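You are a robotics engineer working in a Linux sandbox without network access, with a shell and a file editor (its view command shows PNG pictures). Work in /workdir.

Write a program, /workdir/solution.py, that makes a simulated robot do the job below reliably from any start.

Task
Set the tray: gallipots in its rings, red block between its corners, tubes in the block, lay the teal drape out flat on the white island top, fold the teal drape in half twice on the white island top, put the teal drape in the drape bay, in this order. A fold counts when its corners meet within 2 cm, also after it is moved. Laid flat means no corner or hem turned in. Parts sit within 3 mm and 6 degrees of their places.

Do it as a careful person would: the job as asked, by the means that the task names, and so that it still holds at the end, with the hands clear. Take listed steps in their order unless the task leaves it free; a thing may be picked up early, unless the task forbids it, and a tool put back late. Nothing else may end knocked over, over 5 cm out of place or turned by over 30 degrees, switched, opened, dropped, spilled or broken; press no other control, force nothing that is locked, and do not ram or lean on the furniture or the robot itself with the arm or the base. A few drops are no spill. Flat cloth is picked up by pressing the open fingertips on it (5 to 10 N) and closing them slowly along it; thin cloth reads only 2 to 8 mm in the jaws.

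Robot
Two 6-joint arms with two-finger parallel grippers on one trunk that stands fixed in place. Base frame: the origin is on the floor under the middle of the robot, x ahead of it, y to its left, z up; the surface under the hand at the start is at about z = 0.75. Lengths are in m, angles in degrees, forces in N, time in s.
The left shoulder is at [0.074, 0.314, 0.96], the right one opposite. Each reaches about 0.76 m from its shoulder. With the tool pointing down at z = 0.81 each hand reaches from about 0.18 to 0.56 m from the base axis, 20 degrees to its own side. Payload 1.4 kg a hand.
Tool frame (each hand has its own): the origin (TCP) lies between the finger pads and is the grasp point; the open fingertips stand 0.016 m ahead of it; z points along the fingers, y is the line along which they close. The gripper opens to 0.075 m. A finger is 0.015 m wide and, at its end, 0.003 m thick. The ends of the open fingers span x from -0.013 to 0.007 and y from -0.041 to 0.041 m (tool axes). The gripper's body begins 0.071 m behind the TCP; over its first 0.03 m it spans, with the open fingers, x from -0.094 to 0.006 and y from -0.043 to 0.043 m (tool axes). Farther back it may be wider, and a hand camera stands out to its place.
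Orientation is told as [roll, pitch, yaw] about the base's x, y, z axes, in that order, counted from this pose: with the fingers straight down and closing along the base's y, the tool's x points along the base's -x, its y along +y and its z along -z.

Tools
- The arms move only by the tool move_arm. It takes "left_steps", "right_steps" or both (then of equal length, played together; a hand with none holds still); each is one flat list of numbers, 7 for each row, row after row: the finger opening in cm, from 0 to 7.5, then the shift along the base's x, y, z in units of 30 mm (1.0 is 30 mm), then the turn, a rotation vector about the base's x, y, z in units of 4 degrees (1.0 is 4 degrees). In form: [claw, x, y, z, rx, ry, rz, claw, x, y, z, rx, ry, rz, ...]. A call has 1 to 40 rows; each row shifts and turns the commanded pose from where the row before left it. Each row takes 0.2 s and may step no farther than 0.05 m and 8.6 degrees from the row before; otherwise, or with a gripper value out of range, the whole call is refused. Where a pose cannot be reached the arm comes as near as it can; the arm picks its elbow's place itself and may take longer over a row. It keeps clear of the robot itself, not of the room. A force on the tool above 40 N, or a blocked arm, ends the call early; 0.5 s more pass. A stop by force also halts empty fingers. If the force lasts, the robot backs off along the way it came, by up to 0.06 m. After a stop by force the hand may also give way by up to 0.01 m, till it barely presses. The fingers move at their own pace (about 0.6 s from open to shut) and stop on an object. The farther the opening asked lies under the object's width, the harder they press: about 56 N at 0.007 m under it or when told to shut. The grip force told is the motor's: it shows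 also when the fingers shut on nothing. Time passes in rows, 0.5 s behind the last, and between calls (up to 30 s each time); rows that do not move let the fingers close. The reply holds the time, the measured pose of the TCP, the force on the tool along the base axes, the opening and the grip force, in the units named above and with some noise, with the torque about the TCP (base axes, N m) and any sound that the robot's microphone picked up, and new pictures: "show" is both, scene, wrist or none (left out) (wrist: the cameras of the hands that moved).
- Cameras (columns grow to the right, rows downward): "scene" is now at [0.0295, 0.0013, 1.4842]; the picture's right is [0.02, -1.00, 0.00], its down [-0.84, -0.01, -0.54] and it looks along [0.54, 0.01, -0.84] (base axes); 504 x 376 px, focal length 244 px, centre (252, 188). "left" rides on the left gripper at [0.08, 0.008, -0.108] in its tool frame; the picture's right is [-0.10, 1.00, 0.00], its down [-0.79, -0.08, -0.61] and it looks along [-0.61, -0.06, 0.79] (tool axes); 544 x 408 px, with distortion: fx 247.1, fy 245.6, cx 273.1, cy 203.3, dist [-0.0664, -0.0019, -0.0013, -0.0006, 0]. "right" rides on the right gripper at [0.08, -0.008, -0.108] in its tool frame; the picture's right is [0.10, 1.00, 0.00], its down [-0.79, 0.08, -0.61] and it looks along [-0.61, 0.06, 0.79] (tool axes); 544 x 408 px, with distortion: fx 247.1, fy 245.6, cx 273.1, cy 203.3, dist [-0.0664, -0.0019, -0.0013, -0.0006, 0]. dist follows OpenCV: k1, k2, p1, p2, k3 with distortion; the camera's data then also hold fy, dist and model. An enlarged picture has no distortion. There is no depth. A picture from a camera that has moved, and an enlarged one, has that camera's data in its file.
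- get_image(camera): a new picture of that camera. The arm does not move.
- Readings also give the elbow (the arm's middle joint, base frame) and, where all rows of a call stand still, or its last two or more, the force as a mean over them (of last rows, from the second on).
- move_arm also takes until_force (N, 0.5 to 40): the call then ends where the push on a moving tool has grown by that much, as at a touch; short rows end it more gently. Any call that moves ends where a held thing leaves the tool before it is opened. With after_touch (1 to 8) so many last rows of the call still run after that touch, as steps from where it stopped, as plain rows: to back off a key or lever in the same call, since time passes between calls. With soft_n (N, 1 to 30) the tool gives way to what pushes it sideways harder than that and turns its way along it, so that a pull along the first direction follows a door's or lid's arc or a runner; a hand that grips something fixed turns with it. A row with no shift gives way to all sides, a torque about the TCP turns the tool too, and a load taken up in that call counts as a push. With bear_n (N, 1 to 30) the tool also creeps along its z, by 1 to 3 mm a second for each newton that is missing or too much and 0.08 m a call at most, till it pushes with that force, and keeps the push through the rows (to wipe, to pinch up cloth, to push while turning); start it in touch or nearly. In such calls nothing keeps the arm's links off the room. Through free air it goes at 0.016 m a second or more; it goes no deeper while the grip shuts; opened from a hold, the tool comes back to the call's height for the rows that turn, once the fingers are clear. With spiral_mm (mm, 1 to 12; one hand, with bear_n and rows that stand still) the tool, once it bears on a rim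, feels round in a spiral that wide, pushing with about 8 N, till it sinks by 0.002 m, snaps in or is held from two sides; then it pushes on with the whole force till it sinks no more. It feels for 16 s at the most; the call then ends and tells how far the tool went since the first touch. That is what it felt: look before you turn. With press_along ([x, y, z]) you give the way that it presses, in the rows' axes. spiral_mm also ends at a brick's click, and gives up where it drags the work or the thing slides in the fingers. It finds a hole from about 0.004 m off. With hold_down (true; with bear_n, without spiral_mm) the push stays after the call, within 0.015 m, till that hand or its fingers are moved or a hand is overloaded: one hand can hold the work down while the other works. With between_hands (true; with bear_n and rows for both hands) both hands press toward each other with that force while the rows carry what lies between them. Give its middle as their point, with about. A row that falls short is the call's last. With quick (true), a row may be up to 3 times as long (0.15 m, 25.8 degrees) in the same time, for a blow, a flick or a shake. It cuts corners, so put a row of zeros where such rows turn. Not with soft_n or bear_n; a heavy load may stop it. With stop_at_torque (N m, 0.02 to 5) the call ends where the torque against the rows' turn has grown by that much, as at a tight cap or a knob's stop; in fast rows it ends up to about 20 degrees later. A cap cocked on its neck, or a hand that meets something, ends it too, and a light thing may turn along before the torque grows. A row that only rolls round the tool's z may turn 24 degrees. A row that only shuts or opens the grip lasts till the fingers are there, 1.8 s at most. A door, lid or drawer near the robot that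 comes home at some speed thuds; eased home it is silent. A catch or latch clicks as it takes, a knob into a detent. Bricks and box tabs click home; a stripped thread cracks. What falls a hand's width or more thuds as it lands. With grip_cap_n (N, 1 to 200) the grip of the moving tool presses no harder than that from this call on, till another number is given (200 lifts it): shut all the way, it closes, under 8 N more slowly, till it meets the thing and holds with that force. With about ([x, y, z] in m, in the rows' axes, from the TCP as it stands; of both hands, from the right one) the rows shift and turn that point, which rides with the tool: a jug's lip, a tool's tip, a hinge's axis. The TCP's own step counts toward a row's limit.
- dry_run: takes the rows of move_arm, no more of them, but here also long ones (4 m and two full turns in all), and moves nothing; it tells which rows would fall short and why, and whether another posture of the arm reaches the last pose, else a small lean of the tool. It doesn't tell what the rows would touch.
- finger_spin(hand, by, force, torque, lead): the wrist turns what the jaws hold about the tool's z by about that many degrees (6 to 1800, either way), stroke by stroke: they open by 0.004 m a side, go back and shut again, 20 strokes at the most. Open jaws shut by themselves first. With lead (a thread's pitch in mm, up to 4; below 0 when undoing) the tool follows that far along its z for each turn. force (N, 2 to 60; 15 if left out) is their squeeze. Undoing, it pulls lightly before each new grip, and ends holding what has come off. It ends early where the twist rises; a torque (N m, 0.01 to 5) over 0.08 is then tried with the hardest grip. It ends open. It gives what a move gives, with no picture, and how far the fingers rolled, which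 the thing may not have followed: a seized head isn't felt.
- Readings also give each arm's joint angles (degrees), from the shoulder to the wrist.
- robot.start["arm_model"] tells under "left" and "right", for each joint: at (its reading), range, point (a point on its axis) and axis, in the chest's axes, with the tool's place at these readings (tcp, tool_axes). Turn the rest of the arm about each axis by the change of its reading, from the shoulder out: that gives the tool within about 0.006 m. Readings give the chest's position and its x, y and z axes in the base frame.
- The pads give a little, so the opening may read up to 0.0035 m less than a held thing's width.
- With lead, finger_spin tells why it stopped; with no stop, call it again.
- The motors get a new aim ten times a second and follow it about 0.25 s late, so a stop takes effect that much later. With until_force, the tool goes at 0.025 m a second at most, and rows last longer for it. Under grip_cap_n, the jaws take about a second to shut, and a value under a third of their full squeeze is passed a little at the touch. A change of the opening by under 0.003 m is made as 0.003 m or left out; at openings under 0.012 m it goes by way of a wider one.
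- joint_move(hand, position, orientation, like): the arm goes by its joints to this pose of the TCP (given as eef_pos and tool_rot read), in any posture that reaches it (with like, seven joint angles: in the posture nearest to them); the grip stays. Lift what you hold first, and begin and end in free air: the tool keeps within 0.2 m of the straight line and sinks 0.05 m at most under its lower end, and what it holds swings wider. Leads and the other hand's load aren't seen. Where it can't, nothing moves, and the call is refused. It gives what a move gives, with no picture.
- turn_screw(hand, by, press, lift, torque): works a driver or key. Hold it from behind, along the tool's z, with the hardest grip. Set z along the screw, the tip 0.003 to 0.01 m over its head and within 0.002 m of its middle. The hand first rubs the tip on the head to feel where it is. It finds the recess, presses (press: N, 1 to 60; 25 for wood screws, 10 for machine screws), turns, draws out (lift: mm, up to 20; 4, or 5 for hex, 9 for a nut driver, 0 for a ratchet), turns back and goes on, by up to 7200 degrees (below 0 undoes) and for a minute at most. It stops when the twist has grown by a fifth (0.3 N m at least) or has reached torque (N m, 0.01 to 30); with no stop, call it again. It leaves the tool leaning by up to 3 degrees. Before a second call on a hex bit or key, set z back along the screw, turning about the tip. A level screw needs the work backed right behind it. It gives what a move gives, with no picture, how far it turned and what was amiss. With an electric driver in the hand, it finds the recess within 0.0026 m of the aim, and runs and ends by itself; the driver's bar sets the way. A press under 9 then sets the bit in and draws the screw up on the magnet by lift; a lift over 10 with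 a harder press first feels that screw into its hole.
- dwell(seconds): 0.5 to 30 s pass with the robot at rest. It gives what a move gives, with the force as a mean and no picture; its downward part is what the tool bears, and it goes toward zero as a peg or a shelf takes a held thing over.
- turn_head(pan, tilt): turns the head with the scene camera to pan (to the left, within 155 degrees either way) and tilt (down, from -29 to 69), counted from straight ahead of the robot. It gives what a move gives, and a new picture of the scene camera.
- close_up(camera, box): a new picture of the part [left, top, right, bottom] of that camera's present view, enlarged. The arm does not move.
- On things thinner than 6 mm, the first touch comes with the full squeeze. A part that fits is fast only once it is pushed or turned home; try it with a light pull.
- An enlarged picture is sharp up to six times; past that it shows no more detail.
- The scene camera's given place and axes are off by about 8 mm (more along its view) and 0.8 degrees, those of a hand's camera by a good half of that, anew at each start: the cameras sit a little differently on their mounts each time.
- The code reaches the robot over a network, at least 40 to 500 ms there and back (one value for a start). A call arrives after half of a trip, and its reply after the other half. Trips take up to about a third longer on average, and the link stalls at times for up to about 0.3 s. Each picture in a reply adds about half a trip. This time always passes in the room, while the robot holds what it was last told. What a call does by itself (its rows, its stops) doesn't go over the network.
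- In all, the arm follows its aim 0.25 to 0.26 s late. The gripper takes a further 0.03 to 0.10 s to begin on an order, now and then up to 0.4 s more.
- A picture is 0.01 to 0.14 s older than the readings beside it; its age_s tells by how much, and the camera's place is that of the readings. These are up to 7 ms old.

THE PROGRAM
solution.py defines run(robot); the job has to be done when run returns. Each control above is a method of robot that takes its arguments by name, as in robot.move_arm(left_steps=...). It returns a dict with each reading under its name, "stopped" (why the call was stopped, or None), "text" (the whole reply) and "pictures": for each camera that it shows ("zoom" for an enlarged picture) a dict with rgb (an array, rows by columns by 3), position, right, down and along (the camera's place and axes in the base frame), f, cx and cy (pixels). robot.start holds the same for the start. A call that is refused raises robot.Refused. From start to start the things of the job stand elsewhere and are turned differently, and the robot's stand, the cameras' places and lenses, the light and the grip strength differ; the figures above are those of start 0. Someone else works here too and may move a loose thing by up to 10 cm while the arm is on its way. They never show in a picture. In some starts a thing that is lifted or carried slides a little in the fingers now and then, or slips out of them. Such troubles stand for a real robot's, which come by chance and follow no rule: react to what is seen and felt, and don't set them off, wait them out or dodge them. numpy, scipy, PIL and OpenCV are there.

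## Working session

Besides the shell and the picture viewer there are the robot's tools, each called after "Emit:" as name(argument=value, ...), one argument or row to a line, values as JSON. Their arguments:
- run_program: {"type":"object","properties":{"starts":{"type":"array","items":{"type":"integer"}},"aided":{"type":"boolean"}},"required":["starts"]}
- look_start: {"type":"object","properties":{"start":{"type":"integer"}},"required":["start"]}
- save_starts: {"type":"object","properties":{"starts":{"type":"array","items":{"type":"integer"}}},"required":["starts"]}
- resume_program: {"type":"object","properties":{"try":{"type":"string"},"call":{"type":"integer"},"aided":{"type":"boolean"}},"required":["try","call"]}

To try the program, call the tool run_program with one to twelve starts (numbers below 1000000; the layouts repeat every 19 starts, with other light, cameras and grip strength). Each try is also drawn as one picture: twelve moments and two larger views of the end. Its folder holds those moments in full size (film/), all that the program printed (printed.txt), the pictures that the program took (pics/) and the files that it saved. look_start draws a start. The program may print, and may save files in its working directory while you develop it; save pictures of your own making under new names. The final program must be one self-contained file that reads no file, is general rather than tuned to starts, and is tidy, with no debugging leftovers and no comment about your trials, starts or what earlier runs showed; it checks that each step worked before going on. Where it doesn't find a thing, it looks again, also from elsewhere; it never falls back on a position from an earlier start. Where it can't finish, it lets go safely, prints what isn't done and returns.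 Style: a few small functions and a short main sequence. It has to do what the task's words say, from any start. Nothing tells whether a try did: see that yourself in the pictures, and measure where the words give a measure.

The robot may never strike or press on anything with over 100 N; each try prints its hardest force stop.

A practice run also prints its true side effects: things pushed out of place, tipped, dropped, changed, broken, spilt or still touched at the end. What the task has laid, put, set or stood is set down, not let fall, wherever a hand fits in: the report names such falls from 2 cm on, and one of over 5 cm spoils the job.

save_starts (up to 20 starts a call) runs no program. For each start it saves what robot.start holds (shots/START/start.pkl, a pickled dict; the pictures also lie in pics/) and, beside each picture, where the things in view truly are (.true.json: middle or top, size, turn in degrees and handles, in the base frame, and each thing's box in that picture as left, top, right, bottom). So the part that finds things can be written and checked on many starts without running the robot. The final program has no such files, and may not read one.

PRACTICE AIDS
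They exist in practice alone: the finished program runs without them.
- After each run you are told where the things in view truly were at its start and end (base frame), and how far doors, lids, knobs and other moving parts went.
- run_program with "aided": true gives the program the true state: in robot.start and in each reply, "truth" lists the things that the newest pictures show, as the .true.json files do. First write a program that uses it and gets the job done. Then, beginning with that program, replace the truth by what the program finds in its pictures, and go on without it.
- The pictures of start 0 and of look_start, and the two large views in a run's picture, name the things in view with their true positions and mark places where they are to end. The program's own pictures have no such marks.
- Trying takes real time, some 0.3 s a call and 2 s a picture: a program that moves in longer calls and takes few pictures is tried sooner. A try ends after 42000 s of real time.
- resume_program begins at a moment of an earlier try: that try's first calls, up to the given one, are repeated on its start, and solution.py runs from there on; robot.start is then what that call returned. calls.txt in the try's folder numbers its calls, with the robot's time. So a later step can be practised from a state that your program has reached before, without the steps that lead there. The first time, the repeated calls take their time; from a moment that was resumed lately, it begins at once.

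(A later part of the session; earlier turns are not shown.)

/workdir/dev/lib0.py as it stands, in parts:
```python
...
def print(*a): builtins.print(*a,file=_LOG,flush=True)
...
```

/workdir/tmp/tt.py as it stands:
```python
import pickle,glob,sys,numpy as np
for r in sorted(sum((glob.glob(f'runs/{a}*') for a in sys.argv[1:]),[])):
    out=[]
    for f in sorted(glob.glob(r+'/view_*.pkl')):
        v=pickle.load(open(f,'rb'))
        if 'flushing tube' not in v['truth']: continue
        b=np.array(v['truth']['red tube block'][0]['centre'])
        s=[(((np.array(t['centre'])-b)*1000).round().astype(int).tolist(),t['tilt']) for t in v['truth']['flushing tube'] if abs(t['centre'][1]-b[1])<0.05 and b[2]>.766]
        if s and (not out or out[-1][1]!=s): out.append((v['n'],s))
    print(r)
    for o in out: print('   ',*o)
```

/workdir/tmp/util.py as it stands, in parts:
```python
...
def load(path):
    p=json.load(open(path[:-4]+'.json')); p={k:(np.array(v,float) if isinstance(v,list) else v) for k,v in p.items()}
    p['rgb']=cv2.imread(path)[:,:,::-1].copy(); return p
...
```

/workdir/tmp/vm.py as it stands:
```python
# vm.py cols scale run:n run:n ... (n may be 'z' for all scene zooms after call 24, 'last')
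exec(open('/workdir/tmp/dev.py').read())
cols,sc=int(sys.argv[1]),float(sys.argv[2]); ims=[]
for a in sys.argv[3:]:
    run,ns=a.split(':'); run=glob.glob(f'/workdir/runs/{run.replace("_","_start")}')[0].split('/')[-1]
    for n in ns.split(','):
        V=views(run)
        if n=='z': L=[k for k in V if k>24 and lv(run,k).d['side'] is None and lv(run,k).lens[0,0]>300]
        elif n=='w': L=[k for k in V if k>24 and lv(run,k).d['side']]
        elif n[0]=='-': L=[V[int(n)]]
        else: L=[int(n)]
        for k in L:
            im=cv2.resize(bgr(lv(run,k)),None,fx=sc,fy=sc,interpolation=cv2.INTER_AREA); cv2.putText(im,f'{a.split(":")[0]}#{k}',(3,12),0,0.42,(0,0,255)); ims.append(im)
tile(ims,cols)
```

```bash
cd /workdir && grep "NOTE\|DUMP" runs/157_start181/log.txt | sed -n '/part0/,$p' | cut -c1-130 | head -60; grep -n "#" runs/157_start181/log.txt | sed -n '52,74p' | cut -c1-210
```

```text
DUMP part0 at call 47
NOTE survey [2, 1, 2]
NOTE see gallipot 51 [68] [419.6 302.6 749.2]
NOTE see gallipot 54 [76] [419.7 304.  750.3]
NOTE see gallipot 56 [-7] None
NOTE key SLIPPED the gallipot is not where it was seen
NOTE survey [2, 1, 2]
NOTE see gallipot 62 [70] [419.5 303.7 749.2]
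NOTE see gallipot 64 [76] [420.  304.2 750.4]
NOTE see gallipot 66 [31] [408.5 302.  753.6]
NOTE width 0.0398 lean 50.0 J3 151.0
NOTE place 70 [-0.7  0.6  2. ]
NOTE part [31] None
NOTE    true-est [ 7.1 -0.7 -0.8] tilt 1
NOTE creep 3 [ 7.1 -3.1 10.5]
NOTE place 76 [0.3 0.3 0.1]
NOTE part [2] [ 0.1  0.   0.1 -0.5  0.   0. ]
NOTE    true-est [ 6.7 -0.1 -1.3] tilt 1
NOTE creep 0 [ 7.  -3.3 10.5]
NOTE sink [ 8.3 -3.4  6.7]
NOTE place 80 [-0.2  1.3  0.1]
NOTE part [28] [-0.2 -0.1 -0.2 -0.5 -0.5  0. ]
NOTE    true-est [ 6.5 -0.7 -0.6] tilt 2
NOTE creep 2 [ 5.4 -2.7 10. ]
NOTE place 85 [0. 0. 0.]
NOTE part [32] [-0.6 -0.  -0.1  0.1  0.1  0. ]
NOTE    true-est [7.3 0.7 0.2] tilt 2
NOTE creep 4 [ 6.  -3.1  9.5]
NOTE sink [ 6.7 -3.   6.5]
NOTE place 93 [-0.4 -1.2 -0.1]
NOTE part [-17] None
NOTE    true-est [ 6.8 -0.3 -0.4] tilt 3
NOTE creep 2 [ 6.1 -1.8 10.8]
NOTE place 98 [0. 0. 0.]
NOTE part [25] [-0.1  0.4  0.1  0.1 -0.7 -0. ]
NOTE    true-est [ 7.4 -0.6  0.2] tilt 2
NOTE creep 2 [ 6.2 -1.8 11. ]
NOTE sink [ 9. -4.  6.]
NOTE place 104 [ 0.1  0.1 -0.1]
NOTE part [39] [ 0.1  1.  -0.   1.5  0.1 -0. ]
NOTE    true-est [ 6.6 -0.2  0.3] tilt 2
NOTE creep 2 [ 6.6 -3.1 10.2]
NOTE place 109 [0.3 0.5 0.1]
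NOTE part [40] [-0.1  0.2 -0.   0.2  0.1 -0. ]
NOTE    true-est [ 6.8 -0.7 -0. ] tilt 1
NOTE creep 0 [ 6.2 -3.4 10.2]
NOTE sink [ 6.4 -2.5  5.7]
NOTE place 113 [-0.   0.9 -0.2]
NOTE part [43] [-0.1 -0.  -0.1  0.1 -0.2 -0. ]
NOTE    true-est [ 6.8 -0.8  0.3] tilt 0
NOTE creep 2 [ 6.3 -2.5  9.3]
NOTE place 118 [0. 0. 0.]
NOTE part [37] [-0.1 -0.   0.3 -0.1  0.  -0. ]
NOTE    true-est [ 7.1 -0.6 -0.5] tilt 1
NOTE creep 0 [ 6.2 -2.5  9.5]
NOTE sink [ 6.1 -3.   6.1]
NOTE place 122 [-0.2 -0.7  0.2]
NOTE part [41] [ 0.   0.  -0.1  0.1 -0.1 -0. ]
NOTE    true-est [ 6.6 -0.9 -0.5] tilt 1
NOTE creep 2 [ 6.7 -3.  10.4]
79:#52 move_arm t=94.2 | l n=6 at [0.4059 0.3026 0.8106] err [ 1.6 -0.1  2.7][ 0.2 -0.4 -0.1 -0.   0.5 -0. ] F[-2.3 -1.3  1.9] w=0.0625 g=0.2 
80:#53 move_arm t=95.3 | l n=1 at [0.4057 0.3032 0.8084] err [1.6 0.5 0.5][-0.1  0.2 -0.  -0.7 -0.1 -0.1] F[ 0.4 -0.4  2.1] w=0.0625 g=0.1 
81:#54 close_up t=None {'camera': 'left', 'box': [166, 72, 379, 233]}
83:#55 move_arm t=97.5 | l n=3 at [0.4196 0.3047 0.7765] err [-0.1  0.7 -0.8][-0.1  0.3  0.1 -0.6 -0.1 -0.1] F[-1.6 -0.1  4.1] w=0.0625 g=0.0 
84:#56 close_up t=None {'camera': 'left', 'box': [155, 115, 396, 295]}
87:#57 move_arm t=99.9 | l n=5 at [0.3765 0.3048 0.8647] err [-1.3  0.  -0.9][ 0.1 -0.1  0.1  0.3  0.2 -0. ] F[ 1.1 -1.1 -3.4] w=0.0625 g=0.1 
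88:#58 move_arm t=103.4 | l n=13 at [0.1687 0.5304 0.9423] err [-1.3  0.4  2.3][-0.1 -0.4 -0.2  0.3  0.4  0.1] F[ 0.7 -1.5 -1.3] w=0.0625 g=0.1 
89:#59 turn_head t=104.7 {'pan': -6, 'tilt': 58}
90:#60 close_up t=None {'camera': 'scene', 'box': [82, 127, 262, 261]}
92:#61 move_arm t=109.2 | l n=13 at [0.3756 0.299  0.8581] err [-2.4 -0.6 -4.6][-0.2  0.6  0.5 -0.5 -0.6 -0.1] F[ 2.3 -1.4  1.3] w=0.0625 g=0.0 
93:#62 close_up t=None {'camera': 'left', 'box': [187, 38, 359, 167]}
95:#63 move_arm t=111.5 | l n=5 at [0.4032 0.3034 0.8073] err [-1.  -0.4 -0.6][ 0.1 -0.1 -0.   0.4  0.2  0. ] F[-2.9  0.2  2.1] w=0.0625 g=0.0 
96:#64 close_up t=None {'camera': 'left', 'box': [169, 77, 379, 234]}
98:#65 move_arm t=113.5 | l n=3 at [0.4195 0.3044 0.7773] err [-0.5  0.3 -0.2][ 0.  -0.   0.1 -0.1  0.2 -0. ] F[-2.  -1.2  1.1] w=0.0625 g=0.1 
99:#66 close_up t=None {'camera': 'left', 'box': [156, 114, 396, 294]}
101:#67 move_arm t=116.6 | l n=1 at [0.4202 0.3046 0.777 ] err [ 0.2  0.5 -0.5][ 0.   0.2 -0.1 -0.1  0.2 -0. ] F[-1.5 -0.2  1. ] w=0.0398 g=16.2 {'grip_cap_n': 20}
103:#68 move_arm t=118.2 | l n=4 at [0.4054 0.3021 0.8092] err [-1.2 -0.4 -1.3][ 0.1  0.1  0.1  0.1 -0.  -0.1] F[ 2.4 -0.2 -2.8] w=0.0398 g=16.4 
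104:#69 move_arm t=120.1 | l n=5 at [0.3574 0.22   0.8034] err [-0.8  1.  -0.2][-0.2 -0.3 -0.2  1.  -0.2 -0.1] F[ 1.9  1.2 -3.5] w=0.0398 g=16.4 
105:#70 close_up t=None {'camera': 'left', 'box': [102, 40, 445, 298]}
106:#71 get_image t=None {'camera': 'left'} taken
110:#72 move_arm t=122.6 | l n=2 at [0.3649 0.2169 0.7982] err [-1.1  0.9 -0.5][-0.2 -0.3 -0.2  1.  -0.2 -0.1] F[-1.5  1.2  1.2] w=0.0398 g=16.1 
112:#73 move_arm t=123.7 | l n=1 at [0.3658 0.2167 0.798 ] err [-0.3  0.7 -0.7][-0.1  0.  -0.2  0.5 -0.1 -0.1] F[-1.3  0.7  0.6] w=0.0398 g=16.2 
114:#74 move_arm t=124.7 | l n=1 at [0.3649 0.2167 0.796 ] err [-1.1  0.7 -2.7][-0.1  0.5 -0.1  0.3 -0.1 -0.1] F[-0.7  1.1  1.2] w=0.0398 g=16.3 
```

```bash
cd /workdir && grep "NOTE\|DUMP" runs/157_start193/log.txt | sed -n '/part2/,$p' | grep -v "NOTE place" | cut -c1-110 | head -90;  python3 tmp/tt.py 157_start193 | cut -c1-100 | head -30
```

```text
DUMP part2 at call 156
NOTE survey [2, 0, 2]
NOTE see tube 161 [54] [614.8 456.3 760.2]
NOTE see tube 163 [56] [617.1 456.8 759.3]
NOTE see tube 167 [62] [618.8 456.2 757.7]
NOTE width 0.0171 lean 30.0 J3 50.0
NOTE part [57, 75] [ 1.2 -4.2 -2.9 -0.4  0.4 -0. ]
NOTE    true-est [-0.1  1.3 -0.9] tilt 1
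NOTE creep 5 [ 4.4 -1.4  8.3]
NOTE part [66, 76] [-0.4 -0.3 -0.5 -0.2  0.4 -0. ]
NOTE    true-est [-0.5  1.1 -1. ] tilt 3
NOTE creep 0 [ 3.8 -2.4  8. ]
NOTE sink [ 6.6 -5.4  9.8]
NOTE part [56, 75] [-2.7  3.7  0.2  2.3  1.6 -0. ]
NOTE    true-est [-0.8  1.  -1.6] tilt 2
NOTE creep 4 [ 5.4 -2.8  9.6]
NOTE part [64, 76] [ 0.3 -0.3 -0.2  0.4  0.5 -0. ]
NOTE    true-est [-0.4  1.1 -1.3] tilt 3
NOTE creep 3 [ 3.8 -2.   7.8]
NOTE part [73, 76] [-0.2  0.1 -0.2 -0.1  0.2 -0. ]
NOTE    true-est [-0.7  1.3 -1.7] tilt 2
NOTE creep 0 [ 3.8 -2.   7.7]
NOTE sink [ 8.2 -5.5 10.2]
NOTE part [23, 75] [-1.9  1.7 -0.   1.   0.8 -0. ]
NOTE    true-est [-0.3  1.  -1. ] tilt 0
NOTE creep 12 [ 2.9 -2.1  7.8]
NOTE part [54, 13] [-2.1  3.4  2.5  0.6  0.3 -0.1]
NOTE    true-est [ 2.1 -1.5 -4.4] tilt 2
NOTE creep 12 [ 5.1 -2.8  9.8]
NOTE part [51, 76] [ 2.2 -2.6 -2.6  0.2  0.2 -0. ]
NOTE    true-est [-0.   1.3 -1.4] tilt 2
NOTE creep 14 [ 4.  -2.9  2.7]
NOTE part [48, 76] [-1.   0.7 -0.4  1.   0.6  0. ]
NOTE    true-est [-0.3  1.3 -1.3] tilt 1
NOTE creep 17 [ 4.8 -2.2  9.6]
NOTE part [67, 76] [ 0.3  1.2  0.5  0.4  0.1 -0. ]
NOTE    true-est [-0.2  1.4 -1.5] tilt 1
NOTE creep 6 [ 4.2 -2.3  8.5]
NOTE part [52, 76] [-0.5 -0.5 -0.1 -0.1  0.2 -0. ]
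NOTE    true-est [ 0.1  1.4 -1.1] tilt 0
NOTE creep 0 [ 4.8 -1.4  8.1]
NOTE sink [10.8 -5.2  9.9]
NOTE part [21, 75] [-1.6  2.2 -0.5  0.5  0.2 -0.1]
NOTE    true-est [-0.2  2.2 -1.4] tilt 2
NOTE creep 11 [ 4.  -2.3  9.2]
NOTE part [44, 76] [ 0.8 -1.6  0.4  0.4  0.5 -0. ]
NOTE    true-est [-0.4  1.6 -1.6] tilt 2
NOTE creep 0 [ 4.6 -2.5  8.6]
NOTE sink [10.  -6.1 10.1]
NOTE part [25, 75] [-2.2  3.3 -0.2  1.2  0.8 -0. ]
NOTE    true-est [ 0.4  1.7 -1.7] tilt 1
NOTE creep 6 [ 5.  -2.6  9.1]
NOTE part [35, 76] [ 0.8 -0.5 -0.   0.6  0.3  0. ]
NOTE    true-est [-0.1  1.  -1.6] tilt 2
NOTE creep 9 [ 4.1 -1.4  7. ]
NOTE part [35, 76] [0.3 0.  0.1 0.1 0.2 0. ]
NOTE    true-est [ 0.2  1.  -1. ] tilt 2
NOTE creep 0 [ 4.  -1.5  7. ]
NOTE sink [10.8 -6.7 10.3]
NOTE part [29, 75] [-3.8  3.2 -0.4  1.8  1.5 -0. ]
NOTE    true-est [ 0.4  1.8 -1.4] tilt 1
NOTE creep 4 [ 5.1 -3.  10.2]
NOTE part [36, 75] [ 1.3 -0.5 -0.3  0.5  0.   0. ]
NOTE    true-est [ 0.1  1.7 -1.4] tilt 3
NOTE creep 2 [ 3.8 -1.8  7.6]
NOTE part [39, 76] [-0.1 -0.3  0.3  0.2  0.1  0.1]
NOTE    true-est [-0.4  1.4 -0.8] tilt 2
NOTE creep 0 [ 3.8 -1.9  7.8]
NOTE sink [ 9.8 -6.6 10.2]
NOTE part [29, 75] [-3.2  4.  -0.2  1.8  1.8 -0. ]
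NOTE    true-est [ 0.2  1.5 -1.8] tilt 1
NOTE creep 5 [ 4.9 -1.8  9.1]
NOTE part [38, 76] [ 0.4 -0.6 -0.4  0.3  0.1 -0. ]
NOTE    true-est [ 0.5  2.3 -1.3] tilt 3
NOTE creep 4 [ 4.2 -1.4  7.1]
NOTE part [35, 76] [ 0.3 -0.5  0.5  0.3  0.1 -0. ]
NOTE    true-est [-0.1  1.5 -1.3] tilt 3
NOTE creep 2 [ 3.4 -1.2  6.5]
NOTE part [34, 76] [ 0.2  0.1 -0.2 -0.1 -0.2  0. ]
NOTE    true-est [-0.6  1.3 -1.4] tilt 3
NOTE creep 3 [ 3.4 -2.1  6.1]
NOTE part [41, 74] [-0.  -0.   0.3  0.1  0.   0.1]
NOTE    true-est [ 0.1  1.7 -1.4] tilt 3
NOTE creep 0 [ 3.4 -2.2  6.5]
NOTE sink [ 8.2 -6.3 10.1]
NOTE part [40, 75] [-3.1  2.8 -0.4  1.2  1.7  0. ]
NOTE    true-est [-0.9  1.1 -0.8] tilt 1
NOTE creep 4 [ 5.2 -2.2 10.1]
NOTE part [39, 73] [ 0.5 -0.4 -0.2  0.6  0.3  0.1]
NOTE    true-est [ 0.   1.6 -1.4] tilt 3
runs/157_start193
    171 [([2, -15, 79], 1)]
    179 [([2, -16, 61], 3)]
    183 [([3, -17, 75], 2)]
    190 [([4, -17, 62], 3)]
    195 [([2, -16, 60], 2)]
    199 [([6, -18, 76], 0)]
    214 [([1, -16, 60], 2)]
    228 [([7, -19, 60], 2)]
    245 [([0, -16, 65], 1)]
    264 [([5, -16, 63], 1)]
    272 [([5, -16, 61], 0)]
    276 [([9, -18, 76], 2)]
    290 [([3, -16, 61], 2)]
    294 [([7, -18, 76], 1)]
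    303 [([4, -17, 61], 2)]
    314 [([3, -16, 60], 2)]
    318 [([7, -18, 74], 1)]
    325 [([4, -17, 62], 3)]
    329 [([2, -16, 61], 2)]
    333 [([6, -18, 75], 1)]
    341 [([5, -14, 61], 3)]
    347 [([3, -14, 59], 3)]
    351 [([2, -15, 59], 3)]
    356 [([2, -16, 59], 3)]
    360 [([4, -18, 75], 1)]
    367 [([3, -18, 63], 3)]
    374 [([4, -15, 63], 3)]
    391 [([4, -16, 63], 3)]
```

```bash
cd /workdir && grep "NOTE\|DUMP" runs/157_start193/log.txt | sed -n '/part1/,/part2/p' | cut -c1-110 | head -70; python3 - <<'E'
import pickle,glob,numpy as np
last=None
for f in sorted(glob.glob('/workdir/runs/157_start193/view_*.pkl')):
    v=pickle.load(open(f,'rb'))
    if 'red tube block' in v['truth']:
        t=v['truth']['red tube block'][0]; s=(t['centre'],t['tilt'],t.get('yaw',t.get('turn')))
        if s!=last: print(v['n'],s); last=s
E
python3 tmp/vm.py 3 0.9 157_181:56,66,70 157_193:179,180,183
```

```text
DUMP part1 at call 98
NOTE survey [2, 1, 2]
NOTE see red block 102 [76] [521.3 428.4 748. ]
NOTE see red block 106 [77] [522.9 428.5 749.9]
NOTE key obstacle l -0.009 107
NOTE key obstacle l -0.01 108
NOTE see red block 109 [77] [521.7 427.6 748.2]
NOTE key obstacle l -0.01 110
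NOTE width 0.0599 lean 5.0 J3 53.0
NOTE key SLIPPED the red block is not in the fingers
NOTE survey [2, 1, 2]
NOTE see red block 119 [47] [581.  424.3 749.4]
NOTE see red block 121 [52] [581.1 424.9 752.1]
NOTE key obstacle l -0.009 122
NOTE key obstacle l -0.005 123
NOTE see red block 124 [41] [579.3 423.8 754.5]
NOTE key obstacle l -0.005 125
NOTE width 0.0599 lean 25.0 J3 67.0
NOTE place 128 [ 1.8 -0.1  1.7]
NOTE part [37] [ 3.9 -0.9 -1.3  0.3 -1.6 -0.2]
NOTE    true-est [-1.1 -0.4 -1.2] tilt 90
NOTE creep 1 [ 4.7 -1.8  9.1]
NOTE place 132 [-1.9  1.5  0.3]
NOTE part [37] [-0.7  1.6  0.5 -0.1 -0.9  0. ]
NOTE    true-est [-0.1 -1.  -0.3] tilt 91
NOTE creep 4 [ 5.3 -3.1  9.2]
NOTE sink [-0.4 -0.3  4.3]
NOTE place 140 [ 1.  -0.4  0.4]
NOTE part [38] [ 1.9 -1.7 -1.4 -0.2 -1.3 -0.1]
NOTE    true-est [-0.3  1.5 -1.1] tilt 90
NOTE creep 4 [ 4.6 -3.4  9.2]
NOTE place 147 [-0.6  0.2 -0.7]
NOTE part [37] [ 0.5  1.3 -0.4  0.1 -1.6  0.1]
NOTE    true-est [-0.6 -0.4 -0.4] tilt 90
NOTE creep 0 [ 5.6 -2.4  9.4]
NOTE sink [-1.1  1.   3. ]
NOTE sink [-1.1  0.5  1.7]
NOTE place 153 [ 0.4 -0.9  0.3]
NOTE part [20] [ 0.9  1.4  0.1  2.5 -0.5  1.5]
NOTE    true-est [-2.7 -0.7  2.3] tilt 90
NOTE sits [ 0.3  1.1 -0.3  2.3 -0.3  1.8]
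DUMP part2 at call 156
2 ([0.531, 0.421, 0.764], 0, -99.0)
116 ([0.596, 0.413, 0.766], 90, -71.0)
128 ([0.349, 0.154, 0.858], 90, -90.0)
132 ([0.356, 0.152, 0.783], 91, -90.0)
140 ([0.35, 0.155, 0.791], 90, -90.0)
147 ([0.355, 0.152, 0.783], 90, -90.0)
153 ([0.348, 0.156, 0.77], 90, -91.0)
294 ([0.348, 0.156, 0.77], 90, -90.0)
```

View /workdir/tmp/m.png

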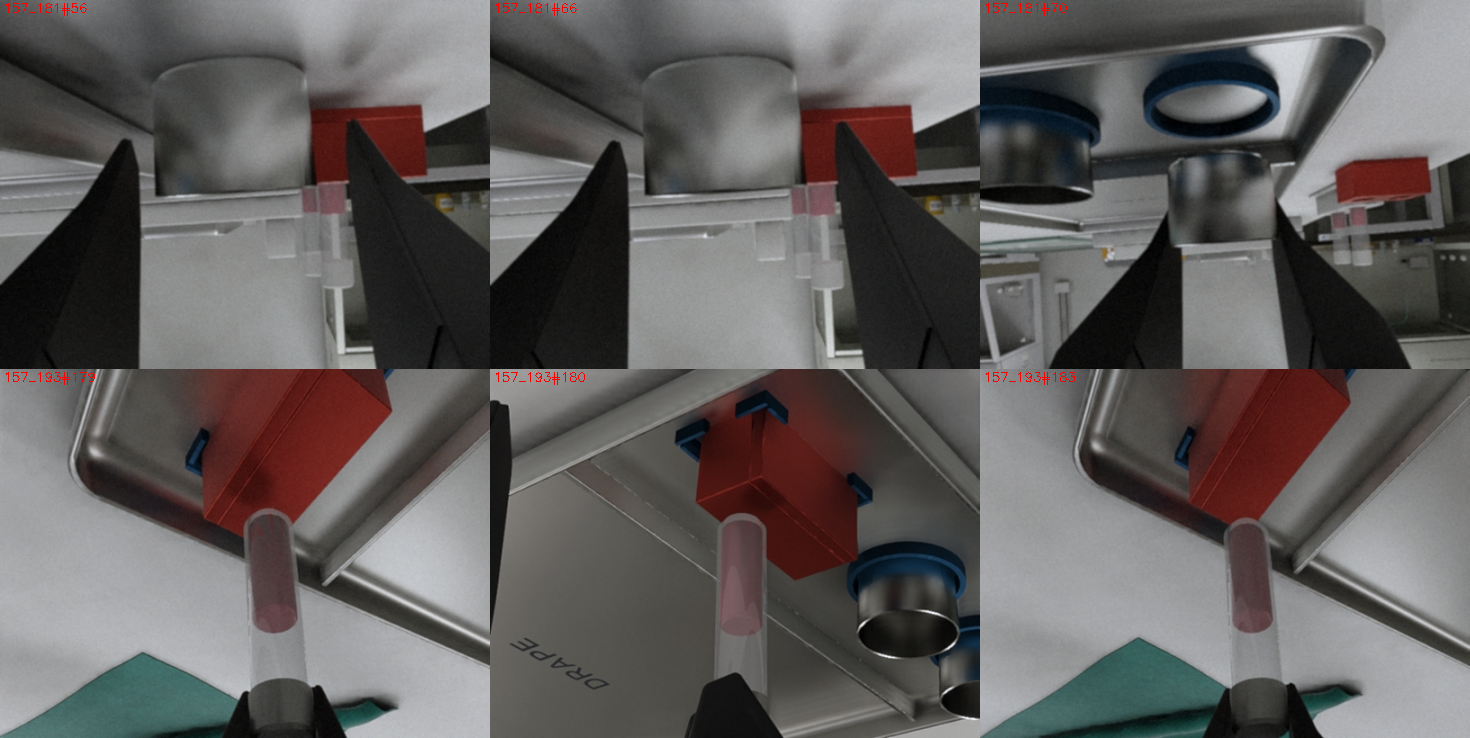

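```bash
cd /workdir && grep "^#" runs/157_start193/log.txt | sed -n '106,116p' | cut -c1-330; python3 tmp/vm.py 3 0.9 157_193:100,106,109,116,119,124; grep -h "SLIPPED" runs/1[2-5]*/log.txt | sort | uniq -c; ls -d runs/1[2-5]*/part0.pkl | wc -l; sed -n 1,195p dev/p3_parts.py
```

```text
#106 close_up t=None {'camera': 'left', 'box': [193, 79, 359, 204]}
#107 move_arm t=134.1 | l n=3 at [0.5247 0.4291 0.7791] err [1.7 0.6 3.4][-0.1 -0.4 -0.1 -0.1 -0.1 -0.1] F[0.  0.6 1.3] w=0.075 g=0.0 
#108 move_arm t=134.8 | l n=1 at [0.5229 0.4284 0.7761] err [-0.1 -0.1  0.2][ 0.  -0.1  0.1 -0.1  0.1  0. ] F[-5.3 -0.4  0.9] w=0.075 g=0.0 
#109 close_up t=None {'camera': 'left', 'box': [175, 99, 381, 254]}
#110 move_arm t=137.2 | l n=1 at [0.5233 0.4285 0.7765] err [0.4 0.  0.6][ 0.1 -0.1  0.1 -0.2  0.2  0. ] F[4.  0.6 0.4] w=0.0599 g=15.5 {'grip_cap_n': 20}
#111 move_arm t=138.5 | l n=3 at [0.5183 0.4261 0.7971] err [-3.3 -1.4 -7.5][ 0.1  0.4  0.9 -0.5  0.   0.1] F[-5.4  0.1 -2.8] w=0.0599 g=16.0 
#112 move_arm t=140.0 | l n=16 at [0.4828 0.3748 0.8298] err [156.  227.6   2.3][-34.2  26.  -42.7  16.9  -4.1 -41.8] F[ 2.8  0.4 -0.2] w=0.0507 g=0.2  stopped in row 5 (left hand): the held thing left the tool; the commanded pose is now the measured one
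#113 move_arm t=141.0 | l n=1 at [0.4824 0.3751 0.829 ] err [155.6 227.9   1.5][-34.3  26.  -42.7  16.9  -4.2 -41.8] F[ 1.2  0.7 -0.3] w=0.0647 g=0.1 
#114 move_arm t=141.9 | l n=2 at [0.479  0.3764 0.8742] err [-1.5  0.9 -0.6][-0.2 -0.5  1.  -0.7 -0.   0.1] F[ 1.3  0.1 -1. ] w=0.0647 g=0.1 
#115 move_arm t=144.7 | l n=11 at [0.1685 0.5293 0.9434] err [-1.7 -0.7  3.5][-0.2 -0.6 -0.2  0.6 -0.1 -0.5] F[-0.1 -1.2 -1.1] w=0.0647 g=0.1 
#116 turn_head t=145.8 {'pan': -6, 'tilt': 58}
      1 NOTE key SLIPPED the gallipot is not in the fingers
      8 NOTE key SLIPPED the gallipot is not where it was seen
      5 NOTE key SLIPPED the red block is not in the fingers
      2 NOTE key SLIPPED the red block was held at too great a slant for its place
54


# ---------------------------------------------------------------- seeing the parts

def darkness(view):
    return -np.log(np.max(colours(view), axis=0) + 30) / 2


def redness(view):
    red, green, _ = colours(view)
    return (red - green) / (red + green + 20)


def pinkness(view):
    tint = redness(view)
    red = grown(tint > 0.33, max(2, round(0.0012 * view.lens[0, 0] / 0.17)))
    return 3.5 * cv2.GaussianBlur(np.maximum(tint, 0) * ~red, (0, 0), 0.8)


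class Part:
    """A kind of part. Its frame is in the middle of its foot; `shape` spans what stands out in `tint`."""

    def __init__(self, name, size, shape, tint, grip_at, sunk, foot=TOP):
        self.name, self.size, self.shape, self.tint = name, np.array(size), np.vstack(shape), tint
        self.grip_at, self.sunk, self.foot = grip_at, sunk, foot

    def balls(self, pose):
        """Balls that cover the part."""
        spare = np.maximum(self.size - self.size[0], 0.008) / 2
        middles = [[0, y, self.size[2] / 2 + z] for y in spare[1] * np.linspace(-1, 1, 3)
                   for z in spare[2] * np.linspace(-1, 1, 4)]
        return np.c_[placed(pose, middles), np.full(len(middles), self.size[0] / 2)]


GALLIPOT = Part("gallipot", [0.042, 0.042, 0.03], circle(0.0199, 0.03), darkness, 0.027, MARK_HEIGHT)
BLOCK = Part("red block", [0.032, 0.06, 0.028],
             [[x, y, z] for x in (-0.0159, 0.0159) for y in (-0.0298, 0.0298) for z in (0, 0.028)],
             redness, 0.026, MARK_HEIGHT)
TUBE = Part("tube", [0.018, 0.018, 0.08], [circle(0.0068, 0.019), circle(0.0068, 0.0385)], pinkness, 0.075, 0.023, FLOOR)
HOLE = Part("hole", [0.018, 0.018, 0], circle(0.009, 0), darkness, 0, 0)
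HOLES = np.array([[0, -0.016, 0.005], [0, 0.016, 0.005]])


def hull_sides(pixels):
    """The corners of the convex hull of some pixels, with each side's run and outward normal."""
    corners = pixels[cv2.convexHull(pixels.astype(np.float32), returnPoints=False)[:, 0]]
    runs = np.roll(corners, -1, axis=0) - corners
    return corners, runs, unit(runs[:, ::-1] * [1, -1] + 1e-9)


def edges_round(view, tint, pixels, reach, skip, thin):
    """The clearest edges or thin lines, so many pixels in or out from a hull, that lie against something light.

    Sides between two corners that are marked in `skip` are left out.
    """
    corners, runs, normals = hull_sides(pixels)
    skip = np.isin(corners[:, 0], pixels[skip, 0])
    ends = np.r_[0, np.cumsum(np.linalg.norm(runs, axis=1) * ~(skip & np.roll(skip, -1)))]
    places = np.interp(np.linspace(0, ends[-1], 120, endpoint=False), ends, np.arange(len(ends)))
    side, steps = places.astype(int), np.arange(-reach - 2, reach + 2.1, 0.5)
    lines = (corners[side] + runs[side] * (places % 1)[:, None])[:, None] + normals[side][:, None] * steps[:, None]
    profile = sample(tint, lines)
    if thin:
        profile = cv2.blur(profile, (1, 3)) - 0.9 * cv2.blur(profile, (17, 3))
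    fall = profile[:, :-6] - profile[:, 6:]
    best, top = fall.argmax(1), fall.max(1)
    weight = np.maximum(fall - 0.6 * top[:, None], 0) * (np.abs(np.arange(fall.shape[1]) - best[:, None]) < 5)
    edges = np.einsum("ij,ijk->ik", weight, lines[:, 3:-3]) / (weight.sum(1, keepdims=True) + 1e-9)
    beyond = sample(view.rgb[..., 0], (edges + 2 * normals[side])[None])[0]
    return edges[(top > 0.07) & (best % (fall.shape[1] - 1) > 0) & (beyond > 50) & view.shows(edges)]


def fit_part(views, part, pose, doubts, footless=False):
    """The part's pose near a guess that is doubtful by so much along and about its axes; or None."""
    shape, doubts, change = part.shape, np.array(doubts), np.zeros(6)
    skip = footless & (shape[:, 2] < shape[:, 2].max())
    tints = {view: part.tint(view) for view in views}
    pixel = {view: np.linalg.norm(placed(pose, shape.mean(0)) - view.origin) / view.lens[0, 0] for view in views}

    def moved(change):
        return pose @ frame(UP * part.grip_at + change[:3], turn(change[3:])) @ frame(-UP * part.grip_at)

    def misses(view, change):
        corners, _, normals = hull_sides(view.project(placed(moved(change), shape)))
        return (edges[view] @ normals.T - (corners * normals).sum(1)).max(1) * pixel[view]

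    def costs(change):
        return np.concatenate([scale * np.arctan(misses(view, change) / scale) / (pixel[view] + 0.0005)
                               for view in views] + [change / doubts])
    for reach in (0.008, 0.004, 0.002, 0.0012):
        edges = {view: edges_round(view, tints[view], view.project(placed(moved(change), shape)),
                                   reach / pixel[view], skip, part is GALLIPOT) for view in views}
        if min(map(len, edges.values())) < 30:
            return None
        scale = max(reach / 3, *pixel.values())
        change = least_squares(costs, change, x_scale=doubts, max_nfev=15).x
    spare = [np.sum(np.abs(misses(view, change)) < max(0.0004, pixel[view])) - 40 - 15000 * pixel[view] for view in views]
    log(quality(spare))
    return moved(change) if min(spare) > 0 else None


def rim_votes(view, grid):
    """How well a gallipot's rim, with something dark inside, shows round each point of a millimetre grid."""
    blur = max(0.5, 0.0004 * view.lens[0, 0] / np.linalg.norm(view.origin - grid[0, 0]))
    red, _, blue = (view.sample(colour, grid) for colour in colours(view, blur))
    shade, votes, dark = np.log(red + 20), [], []
    slope = cv2.Sobel(shade, -1, 0, 1) + 1j * cv2.Sobel(shade, -1, 1, 0)
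    edges = slope ** 2 / (np.abs(slope) ** 2 + 0.25) * ~grown(np.abs(blue - red) > 0.3 * (blue + red + 20), 2)
    for way in circle(1, 0, 32)[:, :2]:
        inner, rim, outer = (-np.round(way * radius).astype(int) for radius in (16, 20, 25))
        votes.append(cv2.GaussianBlur(np.roll((edges / complex(*way) ** 2).real, rim, (0, 1)), (0, 0), 1.2))
        dark.append(np.clip((np.roll(shade, outer, (0, 1)) - np.roll(shade, inner, (0, 1))) / 0.3, -1, 1))
    return (np.mean(votes, 0) - np.std(votes, 0) / 2 + np.mean(dark, 0) / 15) * view.shows(view.project(grid))


def rim_guesses(view, low, high, depths=(0,)):
    """Where gallipots stand between two corners of a level patch, or so much nearer; the clearest first."""
    grid = grid_of(*map(np.arange, low[:2], high[:2], [0.001] * 2), FLOOR + GALLIPOT.size[2])
    sight, found, poses = unit(view.origin - grid.mean((0, 1))), [], []
    for depth in depths:
        votes = rim_votes(view, grid + sight * depth)
        peaks = (votes >= cv2.dilate(votes, np.ones((31, 31)))) & (votes > 0.13)
        found += zip(-votes[peaks], (grid[peaks] + sight * depth - UP * GALLIPOT.size[2]).tolist())
    for _, point in sorted(found):
        poses += [frame(point)] * all(apart(pose[:3, 3], point) > 0.035 for pose in poses)
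    return poses


def patch_guesses(view, part):
    """Where patches of the part's tint and of about its size show."""
    for blob in blobs(part.tint(view) > 0.25, 12):
        points = view.on_level(pixels_of(blob), part.foot + part.shape[:, 2].mean())
        middle, sides, angle = cv2.minAreaRect(flat_points(points))
        if 0.5 < min(sides) / np.ptp(part.shape[:, 0]) < 2.5:
            yaw = wrapped(angle + 90 * (sides[0] > sides[1]), 180) if part is BLOCK else 0
            yield frame(level(middle, part.foot), turn(UP * np.radians(yaw)))


def find_parts(view, part, low, high, height_doubt=0.0003, known=()):
    """The poses of all parts of a kind that stand between two corners of a level patch."""
    if part is GALLIPOT:
        guesses, tilt = rim_guesses(view, low - 0.03, high + 0.03, (-0.01, 0, 0.01)), 0.04
    else:
        guesses, tilt = patch_guesses(view, part), 1e-3
    doubts = [0.01, 0.01, height_doubt, tilt, tilt, 0.3 if part is BLOCK else 1e-3]
    poses = (fit_part([view], part, guess, doubts) for guess in (*known, *guesses)
             if np.all((low[:2] < guess[:2, 3]) & (guess[:2, 3] < high[:2])))
    return [pose for pose in poses if pose is not None]


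def survey_parts(rig, tray):
    """The poses of the parts on and beside the tray, kind by kind, as the head sees them."""
    low, high = tray[:3, 3] - [0.13, 0.15, 0], tray[:3, 3] + [0.48, 0.3, 0]
    view = rig.zoom([low, high, level([low[0], high[1]], TOP + 0.06), level([high[0], low[1]], TOP)])
    return {GALLIPOT: rim_guesses(view, low, high)[:len(RINGS)],
            BLOCK: find_parts(view, BLOCK, low, high), TUBE: find_parts(view, TUBE, low, high)}


def sight_hole(view, tray, hole):
    """The tray's frame, shifted across the line of sight so that this hole lies where it shows."""
    for part, place, doubt in ((BLOCK, CORNERS, 0.004), (HOLE, hole + UP * TUBE.sunk, 0.0007)):
        seen = fit_part([view], part, tray @ frame(place), [doubt] * 3 + [0.001, 0.001, 0.02], True)
        if seen is not None:
            sight = unit(seen[:3, 3] - view.origin)
            tray = shifted(tray, np.cross(sight, np.cross(seen[:3, 3] - placed(tray, place), sight)))
    return tray


# ---------------------------------------------------------------- setting the parts

PLACES = [(GALLIPOT, RINGS[1]), (GALLIPOT, RINGS[0]), (BLOCK, CORNERS),
          (TUBE, CORNERS + HOLES[0]), (TUBE, CORNERS + HOLES[1])]
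ASIDE = np.array([0.06, 0.2, TOP - FLOOR])
FINGER = [[-0.002, 0.012], [-0.008, 0], [0.003, 0], [-0.02, -0.02], [-0.006, -0.02], [0.008, -0.02],
          [-0.038, -0.045], [-0.02, -0.045], [0, -0.045], [0.018, -0.045]]


def rim_balls(tray):
    rim = np.vstack([np.linspace(a, b, 24) for a, b in zip(TRAY_RIM, np.roll(TRAY_RIM, 1, axis=0))])
    return np.c_[placed(tray, rim) - UP * 0.006, np.full(len(rim), 0.01)]


def finger_balls(hand, opening):
    points = [[x, side * (opening / 2 + 0.001), z] for x, z in FINGER for side in (-1, 1)]
    return np.c_[placed(hand, points), np.full(len(points), 0.005)]


def backed(hand, distance):
    return shifted(hand, unit(UP - hand[:3, 2]) * distance)


def easiest(arm, options):
    """The first of some lists of poses that the arm takes at ease, else the least awkward one."""
    best = (np.inf, None)
    for poses in options:
```

View /workdir/tmp/m.png

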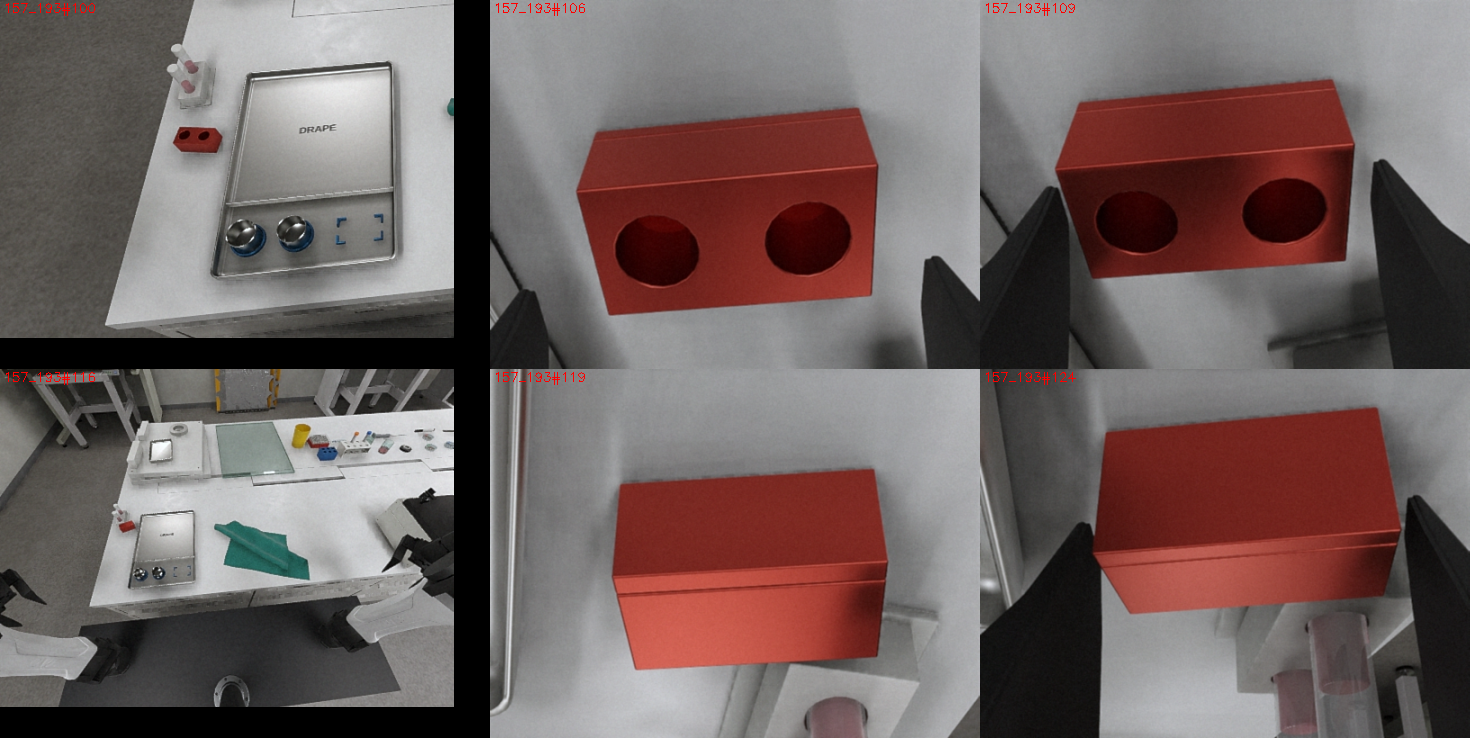

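```bash
cd /workdir && ls && wc -l dev/p*.py
```

```text
__pycache__
b.sh
dev
f.sh
pics
r.sh
runs
shots
solution.py
start0
tmp
  484 dev/p1_base.py
  257 dev/p2_calib.py
  464 dev/p3_parts.py
  112 dev/p4_drape_sight.py
  610 dev/p5_drape.py
   53 dev/p6_main.py
 1980 total
```

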